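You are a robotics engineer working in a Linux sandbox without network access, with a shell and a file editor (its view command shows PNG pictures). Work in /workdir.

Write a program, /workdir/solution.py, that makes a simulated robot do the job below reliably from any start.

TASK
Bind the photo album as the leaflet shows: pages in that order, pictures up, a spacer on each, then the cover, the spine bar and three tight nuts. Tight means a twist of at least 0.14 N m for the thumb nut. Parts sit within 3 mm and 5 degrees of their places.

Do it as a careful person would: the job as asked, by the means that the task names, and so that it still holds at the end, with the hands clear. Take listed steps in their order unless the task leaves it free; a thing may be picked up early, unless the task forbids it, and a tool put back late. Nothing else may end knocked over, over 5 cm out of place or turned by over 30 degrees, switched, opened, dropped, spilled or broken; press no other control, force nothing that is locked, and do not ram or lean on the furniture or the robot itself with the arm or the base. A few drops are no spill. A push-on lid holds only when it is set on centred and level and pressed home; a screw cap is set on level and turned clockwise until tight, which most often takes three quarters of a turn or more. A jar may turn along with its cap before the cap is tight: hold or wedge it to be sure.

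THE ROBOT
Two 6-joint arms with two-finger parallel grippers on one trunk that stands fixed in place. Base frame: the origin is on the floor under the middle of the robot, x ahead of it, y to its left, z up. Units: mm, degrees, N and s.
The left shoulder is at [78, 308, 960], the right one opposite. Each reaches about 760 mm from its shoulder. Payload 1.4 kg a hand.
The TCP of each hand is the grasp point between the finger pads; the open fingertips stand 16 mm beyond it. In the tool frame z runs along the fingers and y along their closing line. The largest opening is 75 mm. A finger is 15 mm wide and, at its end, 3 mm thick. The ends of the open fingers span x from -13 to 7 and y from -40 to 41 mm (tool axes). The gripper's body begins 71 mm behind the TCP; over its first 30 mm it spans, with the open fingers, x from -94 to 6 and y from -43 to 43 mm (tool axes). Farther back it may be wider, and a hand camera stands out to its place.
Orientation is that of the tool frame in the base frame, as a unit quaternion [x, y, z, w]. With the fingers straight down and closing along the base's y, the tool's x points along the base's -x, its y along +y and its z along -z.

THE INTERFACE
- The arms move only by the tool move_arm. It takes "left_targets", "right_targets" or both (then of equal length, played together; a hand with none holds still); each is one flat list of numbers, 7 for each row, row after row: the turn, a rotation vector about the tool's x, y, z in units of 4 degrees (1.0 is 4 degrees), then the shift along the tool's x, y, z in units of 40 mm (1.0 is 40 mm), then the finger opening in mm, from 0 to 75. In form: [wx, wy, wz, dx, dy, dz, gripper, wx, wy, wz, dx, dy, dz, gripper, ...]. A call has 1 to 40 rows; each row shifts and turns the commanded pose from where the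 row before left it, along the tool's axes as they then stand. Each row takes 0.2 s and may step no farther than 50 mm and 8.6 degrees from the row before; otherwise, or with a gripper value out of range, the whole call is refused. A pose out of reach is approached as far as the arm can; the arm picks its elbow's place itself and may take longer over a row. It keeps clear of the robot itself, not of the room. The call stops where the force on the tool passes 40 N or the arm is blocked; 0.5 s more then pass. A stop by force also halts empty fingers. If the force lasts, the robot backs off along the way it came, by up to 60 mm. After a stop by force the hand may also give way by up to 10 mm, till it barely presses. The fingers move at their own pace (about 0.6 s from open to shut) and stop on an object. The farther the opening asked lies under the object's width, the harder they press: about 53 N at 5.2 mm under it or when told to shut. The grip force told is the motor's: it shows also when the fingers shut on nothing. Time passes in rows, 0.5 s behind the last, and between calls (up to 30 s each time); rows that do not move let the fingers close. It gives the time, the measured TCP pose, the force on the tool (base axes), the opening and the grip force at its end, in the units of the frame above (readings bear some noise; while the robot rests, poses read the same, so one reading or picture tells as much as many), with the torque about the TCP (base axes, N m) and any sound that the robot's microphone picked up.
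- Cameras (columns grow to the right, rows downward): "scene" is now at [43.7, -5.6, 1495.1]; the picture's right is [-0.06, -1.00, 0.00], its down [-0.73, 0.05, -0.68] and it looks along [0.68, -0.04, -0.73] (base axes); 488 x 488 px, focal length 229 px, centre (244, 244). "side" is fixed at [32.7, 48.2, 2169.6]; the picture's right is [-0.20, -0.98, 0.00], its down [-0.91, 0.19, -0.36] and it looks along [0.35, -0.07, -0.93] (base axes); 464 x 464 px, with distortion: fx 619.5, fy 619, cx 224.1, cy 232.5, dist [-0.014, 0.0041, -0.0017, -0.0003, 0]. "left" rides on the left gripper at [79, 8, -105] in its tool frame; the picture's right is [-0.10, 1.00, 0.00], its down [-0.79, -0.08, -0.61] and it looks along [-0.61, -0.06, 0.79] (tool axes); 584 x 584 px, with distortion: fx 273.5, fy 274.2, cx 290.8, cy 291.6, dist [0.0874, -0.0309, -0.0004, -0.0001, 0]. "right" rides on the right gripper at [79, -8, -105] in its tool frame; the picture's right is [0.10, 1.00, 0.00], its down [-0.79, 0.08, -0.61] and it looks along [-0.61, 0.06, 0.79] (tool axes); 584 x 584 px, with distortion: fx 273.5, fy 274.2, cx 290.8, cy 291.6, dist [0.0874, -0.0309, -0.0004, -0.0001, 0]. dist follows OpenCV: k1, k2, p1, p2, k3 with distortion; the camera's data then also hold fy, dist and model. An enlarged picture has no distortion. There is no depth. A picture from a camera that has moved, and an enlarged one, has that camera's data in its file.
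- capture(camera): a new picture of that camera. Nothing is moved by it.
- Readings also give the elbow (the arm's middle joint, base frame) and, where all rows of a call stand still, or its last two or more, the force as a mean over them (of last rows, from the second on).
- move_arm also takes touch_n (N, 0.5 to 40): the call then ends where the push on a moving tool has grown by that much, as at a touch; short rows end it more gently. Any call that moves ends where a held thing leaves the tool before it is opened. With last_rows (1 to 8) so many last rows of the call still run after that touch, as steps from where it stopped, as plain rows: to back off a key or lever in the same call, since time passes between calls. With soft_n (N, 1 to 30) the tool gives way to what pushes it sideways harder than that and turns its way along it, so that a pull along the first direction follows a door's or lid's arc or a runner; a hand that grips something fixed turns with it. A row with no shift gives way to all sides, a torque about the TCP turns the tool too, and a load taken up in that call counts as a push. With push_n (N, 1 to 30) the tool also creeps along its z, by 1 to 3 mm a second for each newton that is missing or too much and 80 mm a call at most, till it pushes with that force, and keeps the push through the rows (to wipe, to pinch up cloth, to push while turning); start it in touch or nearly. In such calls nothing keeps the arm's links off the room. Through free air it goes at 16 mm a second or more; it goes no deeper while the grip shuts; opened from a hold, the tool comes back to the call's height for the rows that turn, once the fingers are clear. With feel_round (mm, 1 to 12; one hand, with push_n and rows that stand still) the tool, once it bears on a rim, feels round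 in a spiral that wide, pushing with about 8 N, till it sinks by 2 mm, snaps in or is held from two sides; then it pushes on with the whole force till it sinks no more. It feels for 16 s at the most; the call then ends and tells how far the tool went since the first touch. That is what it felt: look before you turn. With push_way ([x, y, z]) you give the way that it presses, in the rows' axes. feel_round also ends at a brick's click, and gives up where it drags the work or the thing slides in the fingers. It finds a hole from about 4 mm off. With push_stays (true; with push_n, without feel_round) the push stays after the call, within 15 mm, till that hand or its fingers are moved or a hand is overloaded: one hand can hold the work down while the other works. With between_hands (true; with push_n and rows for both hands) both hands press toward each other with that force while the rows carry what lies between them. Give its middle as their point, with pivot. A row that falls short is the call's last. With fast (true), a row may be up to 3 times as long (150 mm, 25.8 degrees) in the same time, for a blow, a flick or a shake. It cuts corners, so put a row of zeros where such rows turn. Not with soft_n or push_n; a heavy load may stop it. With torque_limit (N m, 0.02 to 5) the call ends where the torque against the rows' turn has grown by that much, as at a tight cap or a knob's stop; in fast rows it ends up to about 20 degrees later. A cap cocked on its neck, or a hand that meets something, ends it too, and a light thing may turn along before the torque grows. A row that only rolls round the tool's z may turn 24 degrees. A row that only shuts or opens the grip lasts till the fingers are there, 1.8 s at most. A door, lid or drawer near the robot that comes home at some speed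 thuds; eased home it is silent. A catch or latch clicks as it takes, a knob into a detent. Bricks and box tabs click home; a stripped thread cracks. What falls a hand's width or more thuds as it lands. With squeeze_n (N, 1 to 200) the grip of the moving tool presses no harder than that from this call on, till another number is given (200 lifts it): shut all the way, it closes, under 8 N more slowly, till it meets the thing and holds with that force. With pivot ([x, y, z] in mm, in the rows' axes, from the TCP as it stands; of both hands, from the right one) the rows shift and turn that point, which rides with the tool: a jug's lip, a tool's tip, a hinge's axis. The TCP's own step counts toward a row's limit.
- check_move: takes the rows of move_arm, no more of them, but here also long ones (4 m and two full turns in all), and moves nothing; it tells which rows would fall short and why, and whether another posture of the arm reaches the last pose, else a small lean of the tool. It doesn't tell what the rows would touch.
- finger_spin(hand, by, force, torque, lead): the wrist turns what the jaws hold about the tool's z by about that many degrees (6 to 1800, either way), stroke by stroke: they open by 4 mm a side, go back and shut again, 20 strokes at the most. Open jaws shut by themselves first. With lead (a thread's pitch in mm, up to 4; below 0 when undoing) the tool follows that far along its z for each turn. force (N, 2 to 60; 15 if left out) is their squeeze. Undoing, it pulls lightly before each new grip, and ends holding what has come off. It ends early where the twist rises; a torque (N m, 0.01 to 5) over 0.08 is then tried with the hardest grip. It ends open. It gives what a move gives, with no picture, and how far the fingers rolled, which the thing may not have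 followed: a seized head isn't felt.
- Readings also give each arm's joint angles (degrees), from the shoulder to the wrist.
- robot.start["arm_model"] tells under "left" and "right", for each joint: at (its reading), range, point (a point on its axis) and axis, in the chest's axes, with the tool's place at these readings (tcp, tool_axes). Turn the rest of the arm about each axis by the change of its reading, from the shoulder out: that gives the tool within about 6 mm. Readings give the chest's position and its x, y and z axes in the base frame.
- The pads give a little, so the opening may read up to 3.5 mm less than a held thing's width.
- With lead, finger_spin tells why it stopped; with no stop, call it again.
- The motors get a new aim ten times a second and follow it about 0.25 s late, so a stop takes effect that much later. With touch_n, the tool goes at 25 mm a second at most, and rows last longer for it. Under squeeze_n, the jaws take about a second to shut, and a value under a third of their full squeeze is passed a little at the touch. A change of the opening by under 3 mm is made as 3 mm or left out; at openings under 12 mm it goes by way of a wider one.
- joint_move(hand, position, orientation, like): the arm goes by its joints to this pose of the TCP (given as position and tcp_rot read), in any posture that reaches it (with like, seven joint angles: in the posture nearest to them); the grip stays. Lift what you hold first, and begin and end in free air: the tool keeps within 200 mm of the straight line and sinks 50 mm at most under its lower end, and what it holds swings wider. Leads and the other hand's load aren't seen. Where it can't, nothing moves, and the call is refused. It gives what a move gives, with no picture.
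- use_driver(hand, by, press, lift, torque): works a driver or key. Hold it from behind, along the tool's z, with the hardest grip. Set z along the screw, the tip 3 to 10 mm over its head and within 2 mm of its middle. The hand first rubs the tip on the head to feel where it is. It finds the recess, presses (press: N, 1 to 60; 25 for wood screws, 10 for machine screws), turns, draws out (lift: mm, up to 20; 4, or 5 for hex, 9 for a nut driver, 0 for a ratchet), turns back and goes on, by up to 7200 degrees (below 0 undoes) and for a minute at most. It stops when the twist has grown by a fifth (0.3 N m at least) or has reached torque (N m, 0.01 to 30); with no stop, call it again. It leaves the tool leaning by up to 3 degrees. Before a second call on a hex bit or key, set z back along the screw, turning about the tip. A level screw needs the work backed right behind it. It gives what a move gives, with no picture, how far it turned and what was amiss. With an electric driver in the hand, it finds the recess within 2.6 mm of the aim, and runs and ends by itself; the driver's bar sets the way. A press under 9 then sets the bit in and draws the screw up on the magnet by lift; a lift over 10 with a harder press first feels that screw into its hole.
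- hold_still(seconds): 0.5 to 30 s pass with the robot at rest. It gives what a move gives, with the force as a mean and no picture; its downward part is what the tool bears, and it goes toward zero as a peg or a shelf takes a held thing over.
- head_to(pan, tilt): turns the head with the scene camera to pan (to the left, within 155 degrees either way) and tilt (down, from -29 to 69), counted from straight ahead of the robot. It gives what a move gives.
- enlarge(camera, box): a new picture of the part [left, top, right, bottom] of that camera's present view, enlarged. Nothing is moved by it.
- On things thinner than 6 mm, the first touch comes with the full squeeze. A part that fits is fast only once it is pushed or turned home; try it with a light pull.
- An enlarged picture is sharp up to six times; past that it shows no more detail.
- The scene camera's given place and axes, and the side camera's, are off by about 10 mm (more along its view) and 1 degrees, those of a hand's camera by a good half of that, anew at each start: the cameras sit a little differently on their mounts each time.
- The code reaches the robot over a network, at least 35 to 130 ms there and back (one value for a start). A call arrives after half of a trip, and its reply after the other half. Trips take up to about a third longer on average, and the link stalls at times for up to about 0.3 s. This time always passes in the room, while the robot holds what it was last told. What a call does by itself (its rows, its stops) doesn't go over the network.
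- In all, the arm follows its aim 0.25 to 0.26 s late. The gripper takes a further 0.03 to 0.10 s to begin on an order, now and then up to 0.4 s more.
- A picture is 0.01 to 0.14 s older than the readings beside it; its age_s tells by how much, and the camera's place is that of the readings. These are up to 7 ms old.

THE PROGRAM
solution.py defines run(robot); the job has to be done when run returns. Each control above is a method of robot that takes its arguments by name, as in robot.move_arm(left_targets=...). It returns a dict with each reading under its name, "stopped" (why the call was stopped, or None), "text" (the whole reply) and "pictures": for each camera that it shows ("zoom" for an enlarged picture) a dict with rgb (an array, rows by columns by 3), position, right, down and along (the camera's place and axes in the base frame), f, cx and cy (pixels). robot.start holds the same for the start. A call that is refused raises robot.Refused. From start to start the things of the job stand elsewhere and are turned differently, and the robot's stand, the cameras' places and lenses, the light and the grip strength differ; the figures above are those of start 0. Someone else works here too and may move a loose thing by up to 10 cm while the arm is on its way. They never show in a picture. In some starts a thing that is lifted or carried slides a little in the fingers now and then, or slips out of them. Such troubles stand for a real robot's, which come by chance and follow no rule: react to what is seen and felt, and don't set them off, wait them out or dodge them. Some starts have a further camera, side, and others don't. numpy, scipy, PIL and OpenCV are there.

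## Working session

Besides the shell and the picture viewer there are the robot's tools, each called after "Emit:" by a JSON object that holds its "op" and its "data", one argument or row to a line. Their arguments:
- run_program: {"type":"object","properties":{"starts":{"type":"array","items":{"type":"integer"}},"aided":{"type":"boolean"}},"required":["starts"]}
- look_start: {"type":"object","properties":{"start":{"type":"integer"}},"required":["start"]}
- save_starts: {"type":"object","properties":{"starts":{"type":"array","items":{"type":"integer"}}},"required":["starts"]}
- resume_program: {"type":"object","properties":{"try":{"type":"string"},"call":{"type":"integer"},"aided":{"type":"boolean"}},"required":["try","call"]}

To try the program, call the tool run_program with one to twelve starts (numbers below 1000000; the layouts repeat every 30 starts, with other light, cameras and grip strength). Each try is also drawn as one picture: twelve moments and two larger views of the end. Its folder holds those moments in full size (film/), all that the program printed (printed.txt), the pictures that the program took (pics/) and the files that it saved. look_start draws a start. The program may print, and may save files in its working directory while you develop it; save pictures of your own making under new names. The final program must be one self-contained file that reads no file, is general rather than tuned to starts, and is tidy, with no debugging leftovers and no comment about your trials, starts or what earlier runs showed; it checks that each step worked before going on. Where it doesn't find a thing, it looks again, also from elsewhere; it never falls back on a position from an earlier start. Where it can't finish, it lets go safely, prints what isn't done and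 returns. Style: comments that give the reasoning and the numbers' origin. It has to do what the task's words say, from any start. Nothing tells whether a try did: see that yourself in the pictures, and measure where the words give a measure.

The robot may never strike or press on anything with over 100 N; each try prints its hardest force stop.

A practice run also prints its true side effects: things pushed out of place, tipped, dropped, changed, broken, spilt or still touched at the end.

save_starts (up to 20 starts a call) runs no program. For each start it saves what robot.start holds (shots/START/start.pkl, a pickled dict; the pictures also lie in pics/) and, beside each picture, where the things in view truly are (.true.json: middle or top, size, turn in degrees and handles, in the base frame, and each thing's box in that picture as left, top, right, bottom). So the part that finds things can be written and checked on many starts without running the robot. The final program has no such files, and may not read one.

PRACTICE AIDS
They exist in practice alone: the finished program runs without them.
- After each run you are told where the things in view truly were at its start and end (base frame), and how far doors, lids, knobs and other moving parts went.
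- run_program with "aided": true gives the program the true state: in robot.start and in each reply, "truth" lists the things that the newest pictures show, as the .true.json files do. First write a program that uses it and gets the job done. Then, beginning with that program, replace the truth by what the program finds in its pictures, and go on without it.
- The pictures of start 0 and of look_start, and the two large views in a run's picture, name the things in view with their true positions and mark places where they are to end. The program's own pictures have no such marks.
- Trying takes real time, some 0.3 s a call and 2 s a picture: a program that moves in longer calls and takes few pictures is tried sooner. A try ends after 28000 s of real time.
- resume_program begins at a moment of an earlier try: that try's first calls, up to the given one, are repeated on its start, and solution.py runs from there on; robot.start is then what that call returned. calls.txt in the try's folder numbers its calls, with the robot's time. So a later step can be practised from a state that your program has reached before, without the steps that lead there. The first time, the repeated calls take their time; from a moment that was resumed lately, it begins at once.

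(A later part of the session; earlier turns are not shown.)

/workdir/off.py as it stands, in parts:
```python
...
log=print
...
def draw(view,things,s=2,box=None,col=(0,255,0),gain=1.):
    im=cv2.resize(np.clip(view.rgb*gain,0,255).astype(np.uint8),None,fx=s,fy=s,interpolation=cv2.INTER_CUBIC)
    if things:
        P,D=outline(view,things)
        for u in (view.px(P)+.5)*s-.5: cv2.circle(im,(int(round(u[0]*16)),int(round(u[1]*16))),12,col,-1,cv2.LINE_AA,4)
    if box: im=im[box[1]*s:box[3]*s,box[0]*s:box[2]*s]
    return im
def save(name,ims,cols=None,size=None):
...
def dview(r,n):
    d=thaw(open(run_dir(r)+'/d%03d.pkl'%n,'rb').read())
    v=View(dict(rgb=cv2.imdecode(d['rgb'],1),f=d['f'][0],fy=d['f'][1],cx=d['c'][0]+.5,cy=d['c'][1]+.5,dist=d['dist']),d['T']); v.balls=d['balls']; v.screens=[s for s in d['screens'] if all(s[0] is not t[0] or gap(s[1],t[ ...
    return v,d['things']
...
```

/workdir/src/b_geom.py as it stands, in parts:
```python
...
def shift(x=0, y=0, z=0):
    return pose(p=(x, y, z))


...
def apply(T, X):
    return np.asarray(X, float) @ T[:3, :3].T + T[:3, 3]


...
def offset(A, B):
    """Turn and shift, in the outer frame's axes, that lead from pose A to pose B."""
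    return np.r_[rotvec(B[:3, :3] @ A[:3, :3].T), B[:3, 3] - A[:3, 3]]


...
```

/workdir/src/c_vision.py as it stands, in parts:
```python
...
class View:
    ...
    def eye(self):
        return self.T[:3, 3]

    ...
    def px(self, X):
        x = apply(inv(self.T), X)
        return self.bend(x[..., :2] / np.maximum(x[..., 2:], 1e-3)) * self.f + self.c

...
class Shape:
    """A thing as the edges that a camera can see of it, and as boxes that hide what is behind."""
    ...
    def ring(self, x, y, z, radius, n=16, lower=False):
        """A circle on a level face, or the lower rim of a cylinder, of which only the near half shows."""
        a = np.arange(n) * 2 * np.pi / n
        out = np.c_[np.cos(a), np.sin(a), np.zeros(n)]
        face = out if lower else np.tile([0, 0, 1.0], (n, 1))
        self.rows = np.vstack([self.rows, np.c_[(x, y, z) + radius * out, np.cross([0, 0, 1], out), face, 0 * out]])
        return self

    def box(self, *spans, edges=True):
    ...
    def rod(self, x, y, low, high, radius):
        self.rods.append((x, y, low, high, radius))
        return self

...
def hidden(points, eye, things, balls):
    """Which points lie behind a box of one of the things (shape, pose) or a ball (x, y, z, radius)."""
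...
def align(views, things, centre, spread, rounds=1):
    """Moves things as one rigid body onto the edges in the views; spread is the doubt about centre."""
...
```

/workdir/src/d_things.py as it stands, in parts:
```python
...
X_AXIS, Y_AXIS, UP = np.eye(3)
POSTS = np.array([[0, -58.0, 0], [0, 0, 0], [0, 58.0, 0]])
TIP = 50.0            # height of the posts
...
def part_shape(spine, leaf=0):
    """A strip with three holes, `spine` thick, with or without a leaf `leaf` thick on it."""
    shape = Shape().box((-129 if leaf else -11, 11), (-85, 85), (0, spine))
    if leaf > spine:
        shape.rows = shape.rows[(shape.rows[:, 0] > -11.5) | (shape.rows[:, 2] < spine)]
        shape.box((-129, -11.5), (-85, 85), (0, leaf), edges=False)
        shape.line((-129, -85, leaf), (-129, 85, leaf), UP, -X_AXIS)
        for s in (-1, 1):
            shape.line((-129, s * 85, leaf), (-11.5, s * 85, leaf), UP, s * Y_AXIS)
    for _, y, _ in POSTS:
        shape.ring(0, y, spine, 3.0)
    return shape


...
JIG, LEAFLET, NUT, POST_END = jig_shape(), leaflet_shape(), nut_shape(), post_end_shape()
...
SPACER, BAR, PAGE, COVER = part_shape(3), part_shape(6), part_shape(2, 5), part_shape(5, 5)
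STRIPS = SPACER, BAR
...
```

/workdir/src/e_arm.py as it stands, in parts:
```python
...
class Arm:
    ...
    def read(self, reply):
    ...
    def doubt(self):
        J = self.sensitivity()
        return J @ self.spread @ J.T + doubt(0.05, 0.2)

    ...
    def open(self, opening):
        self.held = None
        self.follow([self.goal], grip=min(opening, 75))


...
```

View /workdir/v/m.png

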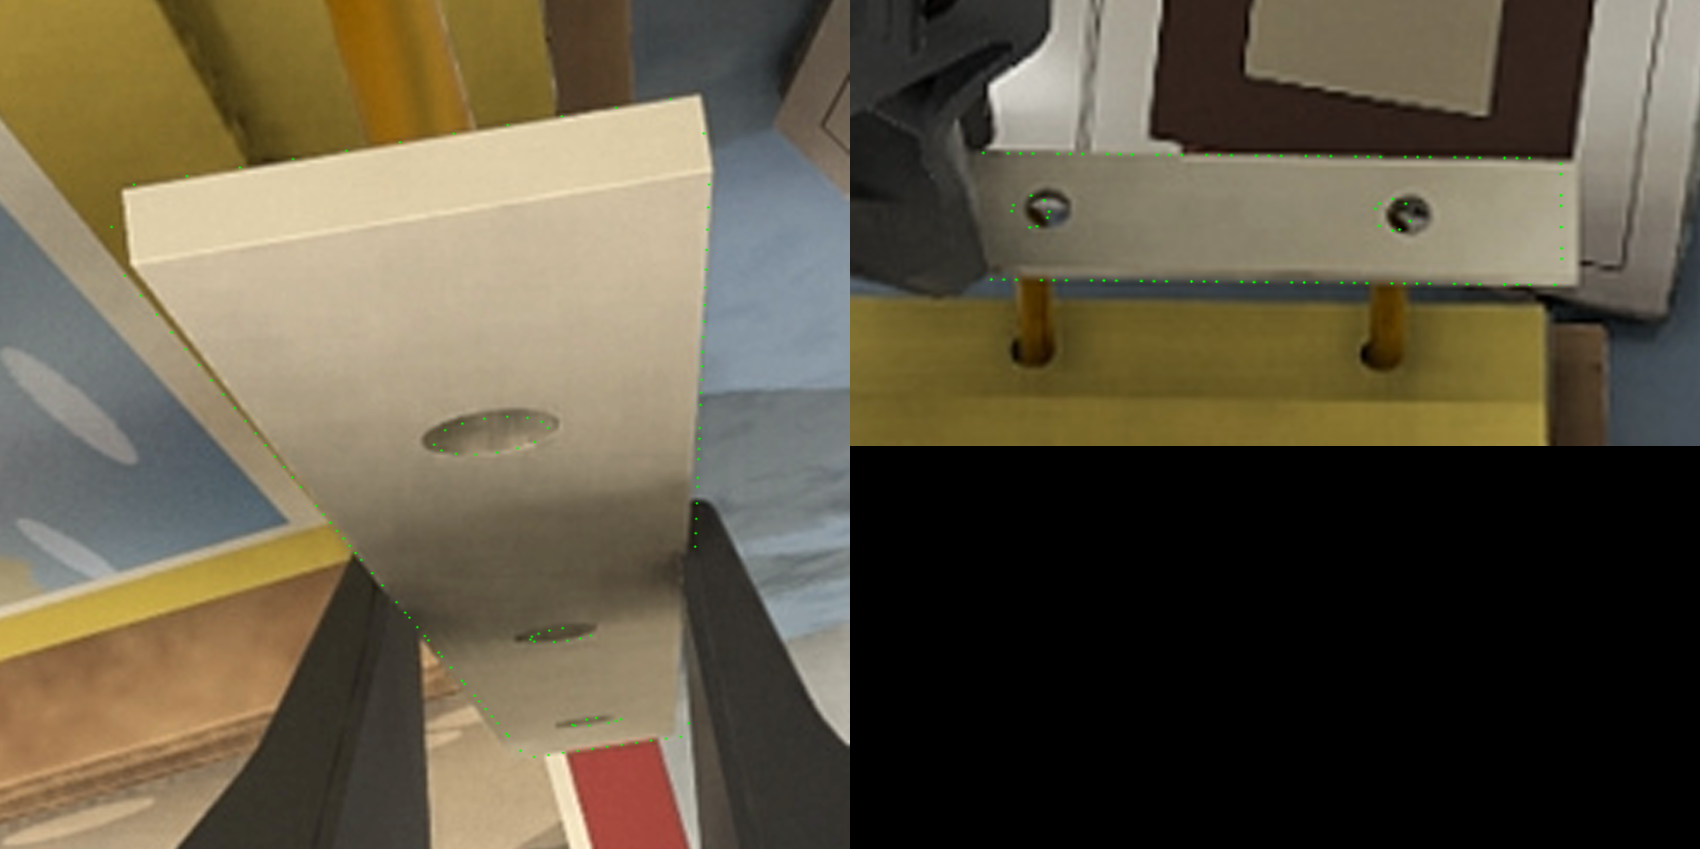

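```bash
cd /workdir && cat > t7.py <<'EOF'
exec(open('/workdir/off.py').read())
import re
num=lambda s:[float(x) for x in re.findall(r'-?\d+\.?\d*(?:e-?\d+)?',s)]
def pairs(run):
    out=[]
    for d in sorted(glob.glob('/workdir/runs/%s*'%run)):
        n=0
        for l in open(d+'/log.txt'):
            if l.startswith('=== PART'): name=l.split()[3]; k=int(l.split()[2])
            elif l.startswith('    # '): n=int(l.split()[1])
            elif l.startswith(('seen holes','hover holes','high holes')):
                h=np.array(num(re.findall(r'\[(.*?)\]',l)[0])).reshape(3,3)
                out.append((os.path.basename(d),k,name,l.split()[0],n-1,h))
    return out
def strip(w,r,t=3,L=85):
    s=Shape().box((-w/2,w/2),(-L,L),(0,t))
    for _,y,_ in POSTS: s.ring(0,y,t,r)
    return s
if __name__=='__main__':
    P=[p for p in pairs('042') if p[2]=='spacer' and p[3]=='hover'][::4][:22]
    V=[(dview(p[0],p[4]),dview(p[0],p[4]+1)) for p in P]
    for w,r,L in ((22,3,85),(22,3.4,85),(21.6,3.4,85),(21.3,3.4,85),(22,3.6,85),(22.3,3.4,85)):
        s=strip(w,r,3,L); Q=[]
        for (own,th),(sc,_) in V:
            T=th[0][1]
            a=align([own],[(s,T)],T[:3,3],doubt(0.7,2),2); b=align([sc],[(s,T)],T[:3,3],doubt(0.3,(2,2,0.3)),2)
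            Q.append((a.quality,b.quality,*offset(b.move@T,a.move@T)[3:]))
        Q=np.array(Q); print(w,r,L,Q.mean(0).round(3),Q.std(0))
EOF
time python t7.py
```

```text
22 3 85 [ 0.66  0.68 -0.25 -0.64 -0.46] [0.05 0.08 0.35 1.83 0.5 ]
22 3.4 85 [ 0.7   0.7  -0.27 -0.93 -0.52] [0.04 0.09 0.36 1.63 0.5 ]
21.6 3.4 85 [ 0.66  0.64 -0.2   0.09 -0.17] [0.04 0.08 0.4  1.67 0.53]
21.3 3.4 85 [ 0.62  0.56 -0.16  1.03  0.15] [0.04 0.08 0.49 1.78 0.59]
22 3.6 85 [ 0.7   0.69 -0.26 -0.99 -0.53] [0.04 0.09 0.36 1.7  0.5 ]
22.3 3.4 85 [ 0.69  0.7  -0.31 -1.59 -0.74] [0.05 0.1  0.34 1.77 0.47]
real	0m12.943s
user	0m24.479s
sys	0m0.795s
```

```bash
cd /workdir && sed -i 's/shape.ring(0, y, spine, 3.0)/shape.ring(0, y, spine, 3.4)/' src/d_things.py && cat > t8.py <<'EOF'
__name__='x'
exec(open('/workdir/t7.py').read())
rng=np.random.default_rng(1)
kind=sys.argv[1]
P=[p for p in pairs('042') if p[2] in kind.split(',') and p[3]=='seen' and p[5][:,2].max()<47.3]
def joint(own,sc,s,T,spread):
    f=align([own,sc],[(s,T)],T[:3,3],spread,2); return f.move@T,f.qualities
def seq(own,sc,s,T,spread,extra):
    a=align([own],[(s,T)],T[:3,3],spread,2); T=a.move@T
    b=align([sc],[(s,T)],T[:3,3],a.spread+extra,2); return b.move@T,[a.quality,b.quality]
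def seq2(own,sc,s,T,spread,extra):
    a=align([own,sc],[(s,T)],T[:3,3],spread,2); T=a.move@T
    b=align([sc],[(s,T)],T[:3,3],extra,2); return b.move@T,[a.quality,b.quality]
M={'joint':joint,
   'seq':lambda *a:seq(*a,doubt(0.2,(0.5,2,0.5))),
   'joint+y':lambda *a:seq2(*a,doubt(0.01,(0.02,2,0.02))),
   'joint+xy':lambda *a:seq2(*a,doubt((0.01,0.01,0.3),(0.4,2,0.02)))}
R={m:[] for m in M}
for p in P:
    (own,th),(sc,_)=dview(p[0],p[4]),dview(p[0],p[4]+1)
    s,T=th[0]
    if s in STRIPS: spread=doubt(1,2); T=shift(*rng.normal(size=3)*(0.5,1.2,0.5))@T
    else: spread=doubt((.3,.3,1),(2,2,.35),T); T=shift(*rng.normal(size=3)*(1,1,0.1))@T
    for m,f in M.items():
        T1,q=f(own,sc,s,T,spread); h=apply(T1,POSTS+UP*s.boxes[0][2,1]/2)
        R[m].append((*h.mean(0)[:2],abs(h[0,0]-h[2,0])/2,*q))
print(len(P))
for m,v in R.items():
    v=np.array(v); print('%-9s'%m,'mean',v.mean(0),'std',v.std(0),'max',abs(v[:,:3]).max(0),'p90',np.percentile(abs(v[:,:3]),90,axis=0),'qmin',v[:,3:].min(0))
EOF
(python t8.py spacer > o1.txt &  python t8.py page > o2.txt; wait); cat o1.txt o2.txt; (python t8.py spine > o1.txt &  python t8.py cover > o2.txt; wait); cat o1.txt o2.txt
```

```text
66
joint     mean [-0.18  0.23  0.14  0.62  0.74] std [0.47 0.66 0.12 0.12 0.08] max [1.13 2.23 0.71] p90 [0.76 1.04 0.27] qmin [0.32 0.4 ]
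seq       mean [-0.1   0.31  0.17  0.73  0.77] std [0.55 0.61 0.16 0.04 0.05] max [1.25 1.54 0.71] p90 [0.9  1.1  0.36] qmin [0.65 0.5 ]
joint+y   mean [-0.18  0.3   0.14  0.68  0.75] std [0.47 0.62 0.12 0.07 0.06] max [1.13 1.55 0.71] p90 [0.76 1.13 0.27] qmin [0.54 0.5 ]
joint+xy  mean [-0.2   0.3   0.14  0.68  0.77] std [0.49 0.62 0.12 0.07 0.05] max [1.15 1.53 0.71] p90 [0.86 1.13 0.27] qmin [0.54 0.49]
68
joint     mean [ 0.06 -0.11  0.12  0.73  0.71] std [0.46 0.41 0.08 0.07 0.05] max [1.14 1.38 0.36] p90 [0.74 0.67 0.24] qmin [0.58 0.59]
seq       mean [ 0.16 -0.11  0.12  0.76  0.72] std [0.47 0.41 0.08 0.07 0.04] max [1.23 1.38 0.32] p90 [0.81 0.67 0.23] qmin [0.64 0.64]
joint+y   mean [ 0.06 -0.1   0.12  0.71  0.71] std [0.46 0.41 0.08 0.04 0.05] max [1.14 1.37 0.36] p90 [0.74 0.67 0.24] qmin [0.63 0.59]
joint+xy  mean [ 0.06 -0.1   0.12  0.71  0.71] std [0.46 0.41 0.08 0.04 0.05] max [1.14 1.4  0.35] p90 [0.73 0.66 0.24] qmin [0.63 0.59]
10
joint     mean [-0.41  0.13  0.07  0.66  0.63] std [0.45 0.39 0.05 0.12 0.07] max [1.03 0.89 0.19] p90 [0.86 0.83 0.12] qmin [0.35 0.47]
seq       mean [-0.38  0.38  0.07  0.74  0.66] std [0.46 0.38 0.05 0.04 0.06] max [1.02 1.06 0.18] p90 [0.99 0.93 0.12] qmin [0.68 0.53]
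joint+y   mean [-0.41  0.37  0.07  0.65  0.65] std [0.45 0.4  0.05 0.06 0.06] max [1.03 1.06 0.19] p90 [0.86 1.01 0.12] qmin [0.53 0.5 ]
joint+xy  mean [-0.46  0.38  0.09  0.65  0.66] std [0.43 0.4  0.06 0.06 0.06] max [1.06 1.05 0.22] p90 [0.95 0.98 0.16] qmin [0.53 0.54]
10
joint     mean [-0.12  0.23  0.18  0.71  0.53] std [0.46 0.49 0.12 0.12 0.06] max [0.86 1.19 0.46] p90 [0.76 0.81 0.32] qmin [0.43 0.46]
seq       mean [-0.06  0.24  0.19  0.74  0.55] std [0.44 0.47 0.13 0.13 0.06] max [0.73 1.11 0.48] p90 [0.67 0.87 0.36] qmin [0.41 0.47]
joint+y   mean [-0.12  0.24  0.18  0.57  0.53] std [0.46 0.49 0.12 0.07 0.06] max [0.86 1.18 0.46] p90 [0.76 0.8  0.32] qmin [0.48 0.46]
joint+xy  mean [-0.1   0.22  0.17  0.57  0.53] std [0.46 0.49 0.13 0.07 0.05] max [0.8  1.16 0.45] p90 [0.76 0.79 0.34] qmin [0.48 0.46]
```

```bash
cd /workdir && cat > t9.py <<'EOF'
__name__='x'
exec(open('/workdir/t7.py').read())
rng=np.random.default_rng(1)
P=[p for p in pairs('042') if p[2] in ('spacer','spine') and p[3]==sys.argv[1]]
def joint(own,sc,s,T,spread):
    f=align([own,sc],[(s,T)],T[:3,3],spread,2); return f.move@T,f.qualities
def seq(own,sc,s,T,spread,extra):
    a=align([own],[(s,T)],T[:3,3],spread,2); T=a.move@T
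    b=align([sc],[(s,T)],T[:3,3],a.spread+extra,2); return b.move@T,[a.quality,b.quality]
def seq2(own,sc,s,T,spread,extra):
    a=align([own,sc],[(s,T)],T[:3,3],spread,2); T=a.move@T
    b=align([sc],[(s,T)],T[:3,3],extra,2); return b.move@T,[a.quality,b.quality]
M={'joint':joint,
   'seq':lambda *a:seq(*a,doubt(0.2,(0.5,2.5,0.5))),
   'joint+y':lambda *a:seq2(*a,doubt(0.01,(0.02,3,0.02))),
   'joint+y2':lambda *a:seq2(*a,doubt(0.01,(0.02,6,0.02))),
   'joint+xy':lambda *a:seq2(*a,doubt((0.01,0.01,0.3),(0.4,4,0.02)))}
R={m:[] for m in M}
for p in P:
    (own,th),(sc,_)=dview(p[0],p[4]),dview(p[0],p[4]+1)
    s,T=th[0]; s=SPACER if p[2]=='spacer' else BAR
    # reference: best scene quality over y
    F=[(lambda f,T0:(f.quality,(f.move@T0)[1,3]))(align([sc],[(s,shift(y=dy)@T)],T[:3,3],doubt(0.2,0.5),0),shift(y=dy)@T) for dy in np.arange(-5,5.1,1)]
    q,y=max(F)
    row=[T[1,3]-y]
    for m,f in M.items():
        T1,_=f(own,sc,s,T,doubt(1,2)); R[m].append(T1[1,3]-y); row.append(T1[1,3]-y)
    if max(map(abs,row))>0.9: print(p[0],p[1],p[4],round(q,2),np.array(row))
print(len(P))
for m,v in R.items():
    v=np.array(v); print('%-9s'%m,'mean',v.mean().round(2),'std',v.std().round(2),'n>0.9',(abs(v)>.9).sum())
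EOF
(python t9.py hover > o1.txt &  python t9.py high > o2.txt; wait); cat o1.txt o2.txt
```

```text
042_start101 3 101 0.6 [ 1.01  0.42 -0.01 -0.02  0.01 -0.01]
042_start101 5 127 0.62 [0.87 2.37 0.15 0.22 0.18 0.14]
042_start101 7 153 0.64 [3.83 2.17 0.25 0.27 0.24 0.2 ]
042_start101 7 159 0.67 [ 4.05  4.62 -0.04  6.55  6.86  6.82]
042_start101 7 165 0.63 [2.88 2.43 0.27 0.31 0.23 0.21]
042_start101 7 175 0.62 [ 4.18  2.74 -0.23 -0.29 -0.31 -0.27]
042_start101 7 181 0.54 [ 5.    4.93 -1.4   5.04  5.    5.03]
042_start101 7 187 0.59 [ 5.24  4.78 -0.94  4.79  4.9   3.65]
042_start101 7 197 0.61 [ 5.31  4.66 -0.33  3.7   3.36  3.31]
042_start101 7 203 0.7 [4.99 5.04 0.13 6.42 0.05 0.08]
042_start101 7 209 0.73 [5.01 5.41 0.13 6.62 6.72 6.7 ]
042_start101 7 219 0.6 [ 4.06  4.09 -2.18  4.26  4.26  4.26]
042_start101 7 225 0.68 [ 5.46  5.37 -0.59  3.69  3.51  3.57]
042_start101 7 231 0.75 [ 5.21  5.44 -0.06  4.61  2.87  4.64]
042_start103 5 127 0.7 [2.57 0.22 0.19 0.14 0.14 0.15]
042_start103 7 159 0.7 [ 3.23  3.65 -0.06  4.33  5.71  5.64]
042_start103 7 165 0.71 [3.75 5.54 0.13 6.77 6.87 6.8 ]
042_start103 7 171 0.73 [ 3.22  2.99 -0.03 -0.07 -0.08 -0.07]
042_start103 7 181 0.54 [ 5.05  5.36 -1.53  5.41  5.4   5.4 ]
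042_start103 7 187 0.67 [ 5.7   6.75 -0.25  6.81  6.81  6.8 ]
042_start103 7 193 0.6 [ 5.07  5.04 -1.75  4.84  5.13  5.07]
042_start103 7 203 0.58 [ 4.05  4.66 -2.29  4.65  4.66  4.65]
042_start103 7 209 0.62 [ 5.12  5.31 -1.42  5.45  5.45  5.46]
042_start103 7 215 0.71 [ 5.53  5.38 -0.11  6.84  6.89  6.94]
042_start103 7 225 0.74 [5.06 4.64 0.01 6.26 6.8  6.58]
042_start103 7 231 0.74 [ 5.26  6.04 -0.04  6.82  6.88  6.77]
042_start103 7 237 0.72 [ 5.62  5.72 -0.2   6.88  6.89  6.87]
042_start105 1 80 0.78 [-1.14 -0.06  0.11  0.09  0.09  0.08]
042_start105 13 236 0.69 [-1.72 -1.69 -0.17 -0.14 -0.13 -0.13]
042_start118 3 101 0.74 [-0.95 -0.51 -0.04 -0.04 -0.03 -0.03]
042_start118 7 153 0.73 [-1.04 -0.37  0.   -0.01 -0.01 -0.  ]
042_start118 11 205 0.71 [-1.15 -0.37  0.05  0.06  0.06  0.05]
042_start118 13 231 0.56 [-0.74 -0.96 -0.34 -0.33 -0.3  -0.25]
042_start90 1 75 0.74 [ 3.01  3.14  0.05  0.   -0.05 -0.01]
042_start93 3 93 0.81 [-2.2  -0.06  0.09  0.1   0.11  0.11]
042_start98 1 75 0.71 [ 1.17  0.   -0.02 -0.03 -0.03 -0.03]
102
joint     mean 1.09 std 2.12 n>0.9 28
seq       mean -0.12 std 0.45 n>0.9 7
joint+y   mean 1.09 std 2.25 n>0.9 20
joint+y2  mean 1.03 std 2.22 n>0.9 19
joint+xy  mean 1.03 std 2.21 n>0.9 19
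042_start101 7 150 0.72 [3.93 4.08 0.14 4.19 4.08 4.15]
042_start101 7 172 0.7 [4.8  5.52 0.26 6.06 6.99 7.06]
042_start101 7 194 0.66 [ 5.11  5.47 -0.05  6.48  6.74  6.78]
042_start101 7 216 0.69 [5.28 5.55 5.88 5.81 5.83 5.81]
042_start103 7 156 0.67 [ 2.09 -0.06 -0.03 -0.09 -0.09 -0.09]
042_start103 7 178 0.55 [ 5.16  4.64 -1.24  4.86  5.67  5.58]
042_start103 7 200 0.56 [ 5.36  5.52 -0.03  6.89  6.84  6.88]
042_start103 7 222 0.61 [5.22 6.49 0.01 6.79 6.81 6.83]
042_start105 13 233 0.67 [-2.97 -2.97 -0.05 -0.03  0.01 -0.01]
042_start118 11 202 0.62 [-0.93 -0.57 -0.09 -0.1  -0.08 -0.07]
042_start90 1 72 0.69 [ 2.    2.03  0.02  0.02 -0.01 -0.02]
042_start90 5 124 0.74 [ 1.1   0.26 -0.03 -0.04 -0.04 -0.07]
042_start93 3 90 0.74 [-4.37 -4.45  0.13 -4.13  0.08  0.11]
042_start93 5 122 0.76 [-2.2  -2.39  0.06  0.05  0.08  0.08]
042_start93 13 226 0.69 [-1.   -0.99  0.03  0.06  0.06  0.02]
84
joint     mean 0.31 std 1.67 n>0.9 12
seq       mean 0.07 std 0.66 n>0.9 2
joint+y   mean 0.45 std 1.72 n>0.9 8
joint+y2  mean 0.52 std 1.72 n>0.9 7
joint+xy  mean 0.52 std 1.72 n>0.9 7
```

```bash
cd /workdir && cat > t9.py <<'EOF'
__name__='x'
exec(open('/workdir/t7.py').read())
rng=np.random.default_rng(1)
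P=[p for r in ('042','034') for p in pairs(r) if p[2] in ('spacer','spine') and p[3] in sys.argv[1].split(',') and not (p[0]=='034_start69' and p[1]>11)]
def seq(own,sc,s,T,spread,extra,k,rounds=2):
    a=align([own],[(s,T)],T[:3,3],spread,2); T=a.move@T
    b=align([sc],[(s,T)],T[:3,3],k*a.spread+extra,rounds); return b.move@T,[a.quality,b.quality]
M={'a':lambda *a:seq(*a,doubt(0.2,(0.5,2.5,0.5)),1),
   'b':lambda *a:seq(*a,doubt(0.2,(0.2,3,0.8)),0),
   'c':lambda *a:seq(*a,doubt(0.15,(0.15,3,1.2)),0,3),
   'd':lambda *a:seq(*a,doubt(0.1,(0.1,2,0.5)),6)}
R={m:[] for m in M}; X={m:[] for m in M}
for p in P:
    (own,th),(sc,_)=dview(p[0],p[4]),dview(p[0],p[4]+1)
    s,T=th[0]; s=SPACER if p[2]=='spacer' else BAR
    F=[(lambda f,T0:(f.quality,(f.move@T0)[1,3]))(align([sc],[(s,shift(y=dy)@T)],T[:3,3],doubt(0.2,(.5,.5,1)),0),shift(y=dy)@T) for dy in np.arange(-8,5.1,1)]
    q,y=max(F)
    row=[T[1,3]-y]
    T0=shift(0,y-T[1,3]+rng.normal()*1.5,0)@T
    for m,f in M.items():
        T1,qq=f(own,sc,s,T0,doubt(1,2)); R[m].append((T1[1,3]-y,*qq)); row.append(T1[1,3]-y)
        h=apply(T1,POSTS+UP*s.boxes[0][2,1]/2)
        if p[3]=='seen' and p[5][:,2].max()<47.3: X[m].append((*h.mean(0)[:2],abs(h[0,0]-h[2,0])/2))
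    if max(map(abs,row[1:]))>0.7: print(p[0],p[1],p[4],round(q,2),np.array(row))
print(len(P))
for m,v in R.items():
    v=np.array(v); print('%-9s'%m,'std',v[:,0].std().round(2),'n>0.7',(abs(v[:,0])>.7).sum(),'qmin',v[:,1:].min(0), *((np.mean(X[m],0),np.std(X[m],0),abs(np.array(X[m])).max(0)) if X[m] else ()))
EOF
export OMP_NUM_THREADS=1 OPENBLAS_NUM_THREADS=1; (python t9.py hover > o1.txt &  python t9.py seen > o2.txt; wait); cat o1.txt o2.txt
```

```text
042_start103 7 193 0.73 [ 6.9  -5.45 -6.45 -6.52  0.01]
176
a         std 0.42 n>0.7 1 qmin [0.56 0.5 ]
b         std 0.5 n>0.7 1 qmin [0.56 0.51]
c         std 0.5 n>0.7 1 qmin [0.56 0.52]
d         std 0.09 n>0.7 0 qmin [0.56 0.53]
176
a         std 0.09 n>0.7 0 qmin [0.6 0.5] [-0.14  0.28  0.15] [0.63 0.58 0.13] [1.81 1.56 0.71]
b         std 0.1 n>0.7 0 qmin [0.6  0.51] [-0.24  0.28  0.15] [0.47 0.57 0.14] [1.16 1.58 0.73]
c         std 0.1 n>0.7 0 qmin [0.6 0.5] [-0.25  0.28  0.15] [0.47 0.57 0.14] [1.16 1.58 0.72]
d         std 0.09 n>0.7 0 qmin [0.6 0.5] [-0.22  0.28  0.14] [0.5  0.57 0.13] [1.17 1.56 0.61]
```

```bash
cd /workdir && cat > t9.py <<'EOF'
__name__='x'
exec(open('/workdir/t7.py').read())
import collections
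P=[p for r in ('042',) for p in pairs(r) if p[2] in ('spacer','spine') and p[3]=='seen' and p[5][:,2].max()<47.3]
RODS=Shape()
for _,y,_ in POSTS: RODS.rod(0,y,0,TIP-3,2.75)
X=collections.defaultdict(list)
for p in P:
    (own,th),(sc,_)=dview(p[0],p[4]),dview(p[0],p[4]+1)
    s,T=th[0]; s=SPACER if p[2]=='spacer' else BAR
    a=align([own],[(s,T)],T[:3,3],doubt(1,2),2); T=a.move@T
    b=align([sc],[(s,T)],T[:3,3],doubt(0.2,(0.2,2.5,0.8)),2); T=b.move@T
    sc.screens=[t for t in sc.screens if t[0] is not JIG]+[(s,T)]
    c=align([sc],[(RODS,np.eye(4))],(0,0,30),doubt(0.01,(0.01,1,0.01)),1)
    X[p[0]].append((apply(T,POSTS+UP*s.boxes[0][2,1]/2).mean(0)[1],c.move[1,3] if c.quality>.4 else np.nan))
for k,v in X.items():
    v=np.array(v); print(k,v[:,0],v[:,0].mean().round(2),'posts',v[:,1])
EOF
python t9.py
```

```text
042_start101 [0.14 0.12 0.61] 0.29 posts [0.43 0.36 0.46]
042_start103 [ 0.7   0.28 -0.03] 0.32 posts [0.6  0.51 0.26]
042_start105 [1.07 0.03 1.24 0.27 0.28 0.18 0.99] 0.58 posts [0.56 0.52 0.21 0.    nan  nan  nan]
042_start106 [ 0.17  1.32  0.13 -0.18 -0.26  0.75  0.23] 0.31 posts [ 0.54  0.73  0.02 -0.02  0.13   nan   nan]
042_start107 [0.31 0.14 1.   0.66 0.58 0.11 0.09] 0.41 posts [0.49 0.29 0.25 0.42 0.37  nan  nan]
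042_start111 [ 0.8   0.81  1.01 -0.5   0.68 -0.05  0.42] 0.45 posts [0.45 0.54 0.52 0.42  nan  nan  nan]
042_start113 [ 0.05  0.41  0.81  0.07 -0.57  1.    0.34] 0.3 posts [0.43 0.56 0.47 0.21 0.2   nan  nan]
042_start118 [1.   1.34 1.3  0.28 1.56 1.47 0.34] 1.04 posts [0.18 0.7  0.72 0.78 0.55  nan  nan]
042_start90 [-1.25 -0.09  0.28 -0.25  0.13  0.75  1.02] 0.08 posts [-0.49  0.17 -0.08 -0.07  0.08   nan   nan]
042_start91 [ 0.5  -0.38 -0.39  0.04 -0.26 -0.36 -0.29] -0.16 posts [ 0.35  0.49  0.31  0.02 -0.2    nan   nan]
042_start93 [ 0.65 -0.11  0.82  0.67  0.91 -0.8   0.41] 0.36 posts [-0.4  -0.24 -0.2  -0.44   nan   nan   nan]
042_start98 [ 0.28  0.23  0.09 -0.32 -0.93 -0.85  0.4 ] -0.16 posts [ 0.46  0.34 -0.13 -0.34  0.14   nan   nan]
```

```bash
cd /workdir && ./lg 042_start118 | sed -n '/=== NUT 1/,$p' | grep -v '^  File\|^    \|^Traceback' | cut -c1-220 | head -50; ./lg 042_start118 | grep -n 'NUTS\|^nuts\|^relay\|^fetch' | cut -c1-200
```

```text
=== NUT 1 clock 1237.0 call 827
sweeps [('left', 40, -80)]
fasten 1 left 40.0 -80.0
fetch nut left [-166.48  514.17  -40.  ] 8.0 45
  locate nut [0.] [0. 0. 0. 0. 0. 0.] [0.3  0.3  0.01 4.   4.   2.  ] #258
TROUBLE Traceback (most recent call last):
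<run_path>.Trouble: a nut is not where it should be
 #259
  locate nut [0.21] [ 0.    0.   -0.   -0.05 -0.08 -0.45] [0.01 0.01 0.01 0.65 0.55 0.91] #260
sweeps [('left', 40, -80)]
fasten 1 left 40.0 -80.0
nuts [(array([-264., -100.]), np.float64(0.56))]
  locate nut [0.52] [ 0.   -0.    0.    0.56 -0.77 -0.  ] [0.01 0.01 0.01 0.33 0.27 0.1 ] #261
  fix left 0.69 [ 0.03 -0.02 -0.   -0.05  0.15  0.35] [0.14 0.17 0.14 0.41 0.27 0.38] #262
nuts []
  fix right 0.68 [-0.07 -0.    0.07 -0.71 -0.78  0.54] [0.17 0.22 0.15 0.51 0.26 0.47] #263
nuts []
  fix left 0.65 [-0.03  0.08  0.03 -0.42 -0.4   0.48] [0.15 0.13 0.15 0.4  0.57 0.52] #264
nuts []
NUTS [array([  0., -58.,  40.]), array([-263.44, -100.77,  -40.  ])]
TROUBLE Traceback (most recent call last):
<run_path>.Trouble: only 2 of the three nuts can be found
 #265
  locate nut [0.19] [ 0.    0.    0.   -0.09 -0.02 -0.66] [0.01 0.01 0.01 0.65 0.56 0.92] #266
sweeps [('left', 40, -80)]
fasten 1 left 40.0 -80.0
nuts [(array([-264., -100.]), np.float64(0.57))]
  locate nut [0.52] [ 0.    0.    0.    0.69 -0.78 -0.  ] [0.01 0.01 0.01 0.33 0.27 0.1 ] #267
  fix left 0.7 [ 0.03 -0.01 -0.   -0.09  0.21  0.22] [0.14 0.17 0.14 0.4  0.26 0.38] #268
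nuts []
  fix right 0.6 [-0.06 -0.01  0.06 -0.3  -0.17  0.45] [0.16 0.21 0.15 0.46 0.27 0.43] #269
nuts []
  fix left 0.66 [-0.05  0.08  0.02 -0.48 -0.49  0.47] [0.15 0.13 0.15 0.39 0.58 0.52] #270
nuts []
NUTS [array([  0., -58.,  40.]), array([-263.31, -100.78,  -40.  ])]
TROUBLE Traceback (most recent call last):
<run_path>.Trouble: only 2 of the three nuts can be found
 #271
  locate nut [0.2] [ 0.   -0.    0.   -0.06 -0.08 -0.49] [0.01 0.01 0.01 0.65 0.55 0.92] #272
sweeps [('left', 40, -80)]
fasten 1 left 40.0 -80.0
nuts [(array([-264., -100.]), np.float64(0.57))]
  locate nut [0.53] [ 0.   -0.    0.    0.85 -0.75  0.  ] [0.01 0.01 0.01 0.33 0.26 0.1 ] #273
  fix left 0.69 [ 0.02 -0.01  0.01 -0.04  0.24  0.24] [0.14 0.16 0.14 0.41 0.26 0.39] #274
nuts []
  fix right 0.65 [-0.01 -0.01  0.04 -0.12  0.11  0.38] [0.16 0.2  0.15 0.44 0.26 0.43] #275
nuts []
  fix left 0.66 [-0.02  0.03  0.01 -0.25 -0.25  0.31] [0.15 0.13 0.15 0.4  0.58 0.53] #276
nuts []
NUTS [array([  0., -58.,  40.]), array([-263.15, -100.75,  -40.  ])]
49:nuts [(array([-176.,  -54.]), np.float64(0.59)), (array([-168.,  512.]), np.float64(0.57))]
53:nuts [(array([-102.,   48.]), np.float64(0.54)), (array([-186.,  -44.]), np.float64(0.44))]
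55:NUTS [array([-176.22,  -53.33,  -40.  ]), array([-166.48,  514.17,  -40.  ]), array([-97.93,  47.25, -39.98])]
61:relay [-145.95   68.88  -39.79] left 8.0 15 0 [ 0.  0. 45.] -> [-265. -100.  -40.] 8.0 -75
445:fetch nut left [-176.22  -53.33  -40.  ] 8.0 -30
558:fetch nut left [-166.48  514.17  -40.  ] 8.0 45
582:nuts [(array([-264., -100.]), np.float64(0.56))]
585:nuts []
587:nuts []
589:nuts []
590:NUTS [array([  0., -58.,  40.]), array([-263.44, -100.77,  -40.  ])]
604:nuts [(array([-264., -100.]), np.float64(0.57))]
607:nuts []
609:nuts []
611:nuts []
612:NUTS [array([  0., -58.,  40.]), array([-263.31, -100.78,  -40.  ])]
626:nuts [(array([-264., -100.]), np.float64(0.57))]
629:nuts []
631:nuts []
633:nuts []
634:NUTS [array([  0., -58.,  40.]), array([-263.15, -100.75,  -40.  ])]
```

```bash
cd /workdir && cat > t6.py <<'EOF'
exec(open('/workdir/off.py').read())
r='042_start118'
v,_=dview(r,265); w,th=dview(r,258)
im=draw(v,[],2); u=(v.px(np.array([[-181,600,-33.]]))[0]*2).astype(int); cv2.circle(im,tuple(map(int,u)),18,(255,0,0),1)
print(hidden(np.array([[-181,600,-30.]]),v.eye,[],v.balls), v.eye)
save('m',[im,draw(w,th,2)],2,900)
EOF
rm -f v/m.png; python t6.py
```

```text
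[ True] [-552.32 -102.61  685.17]
```

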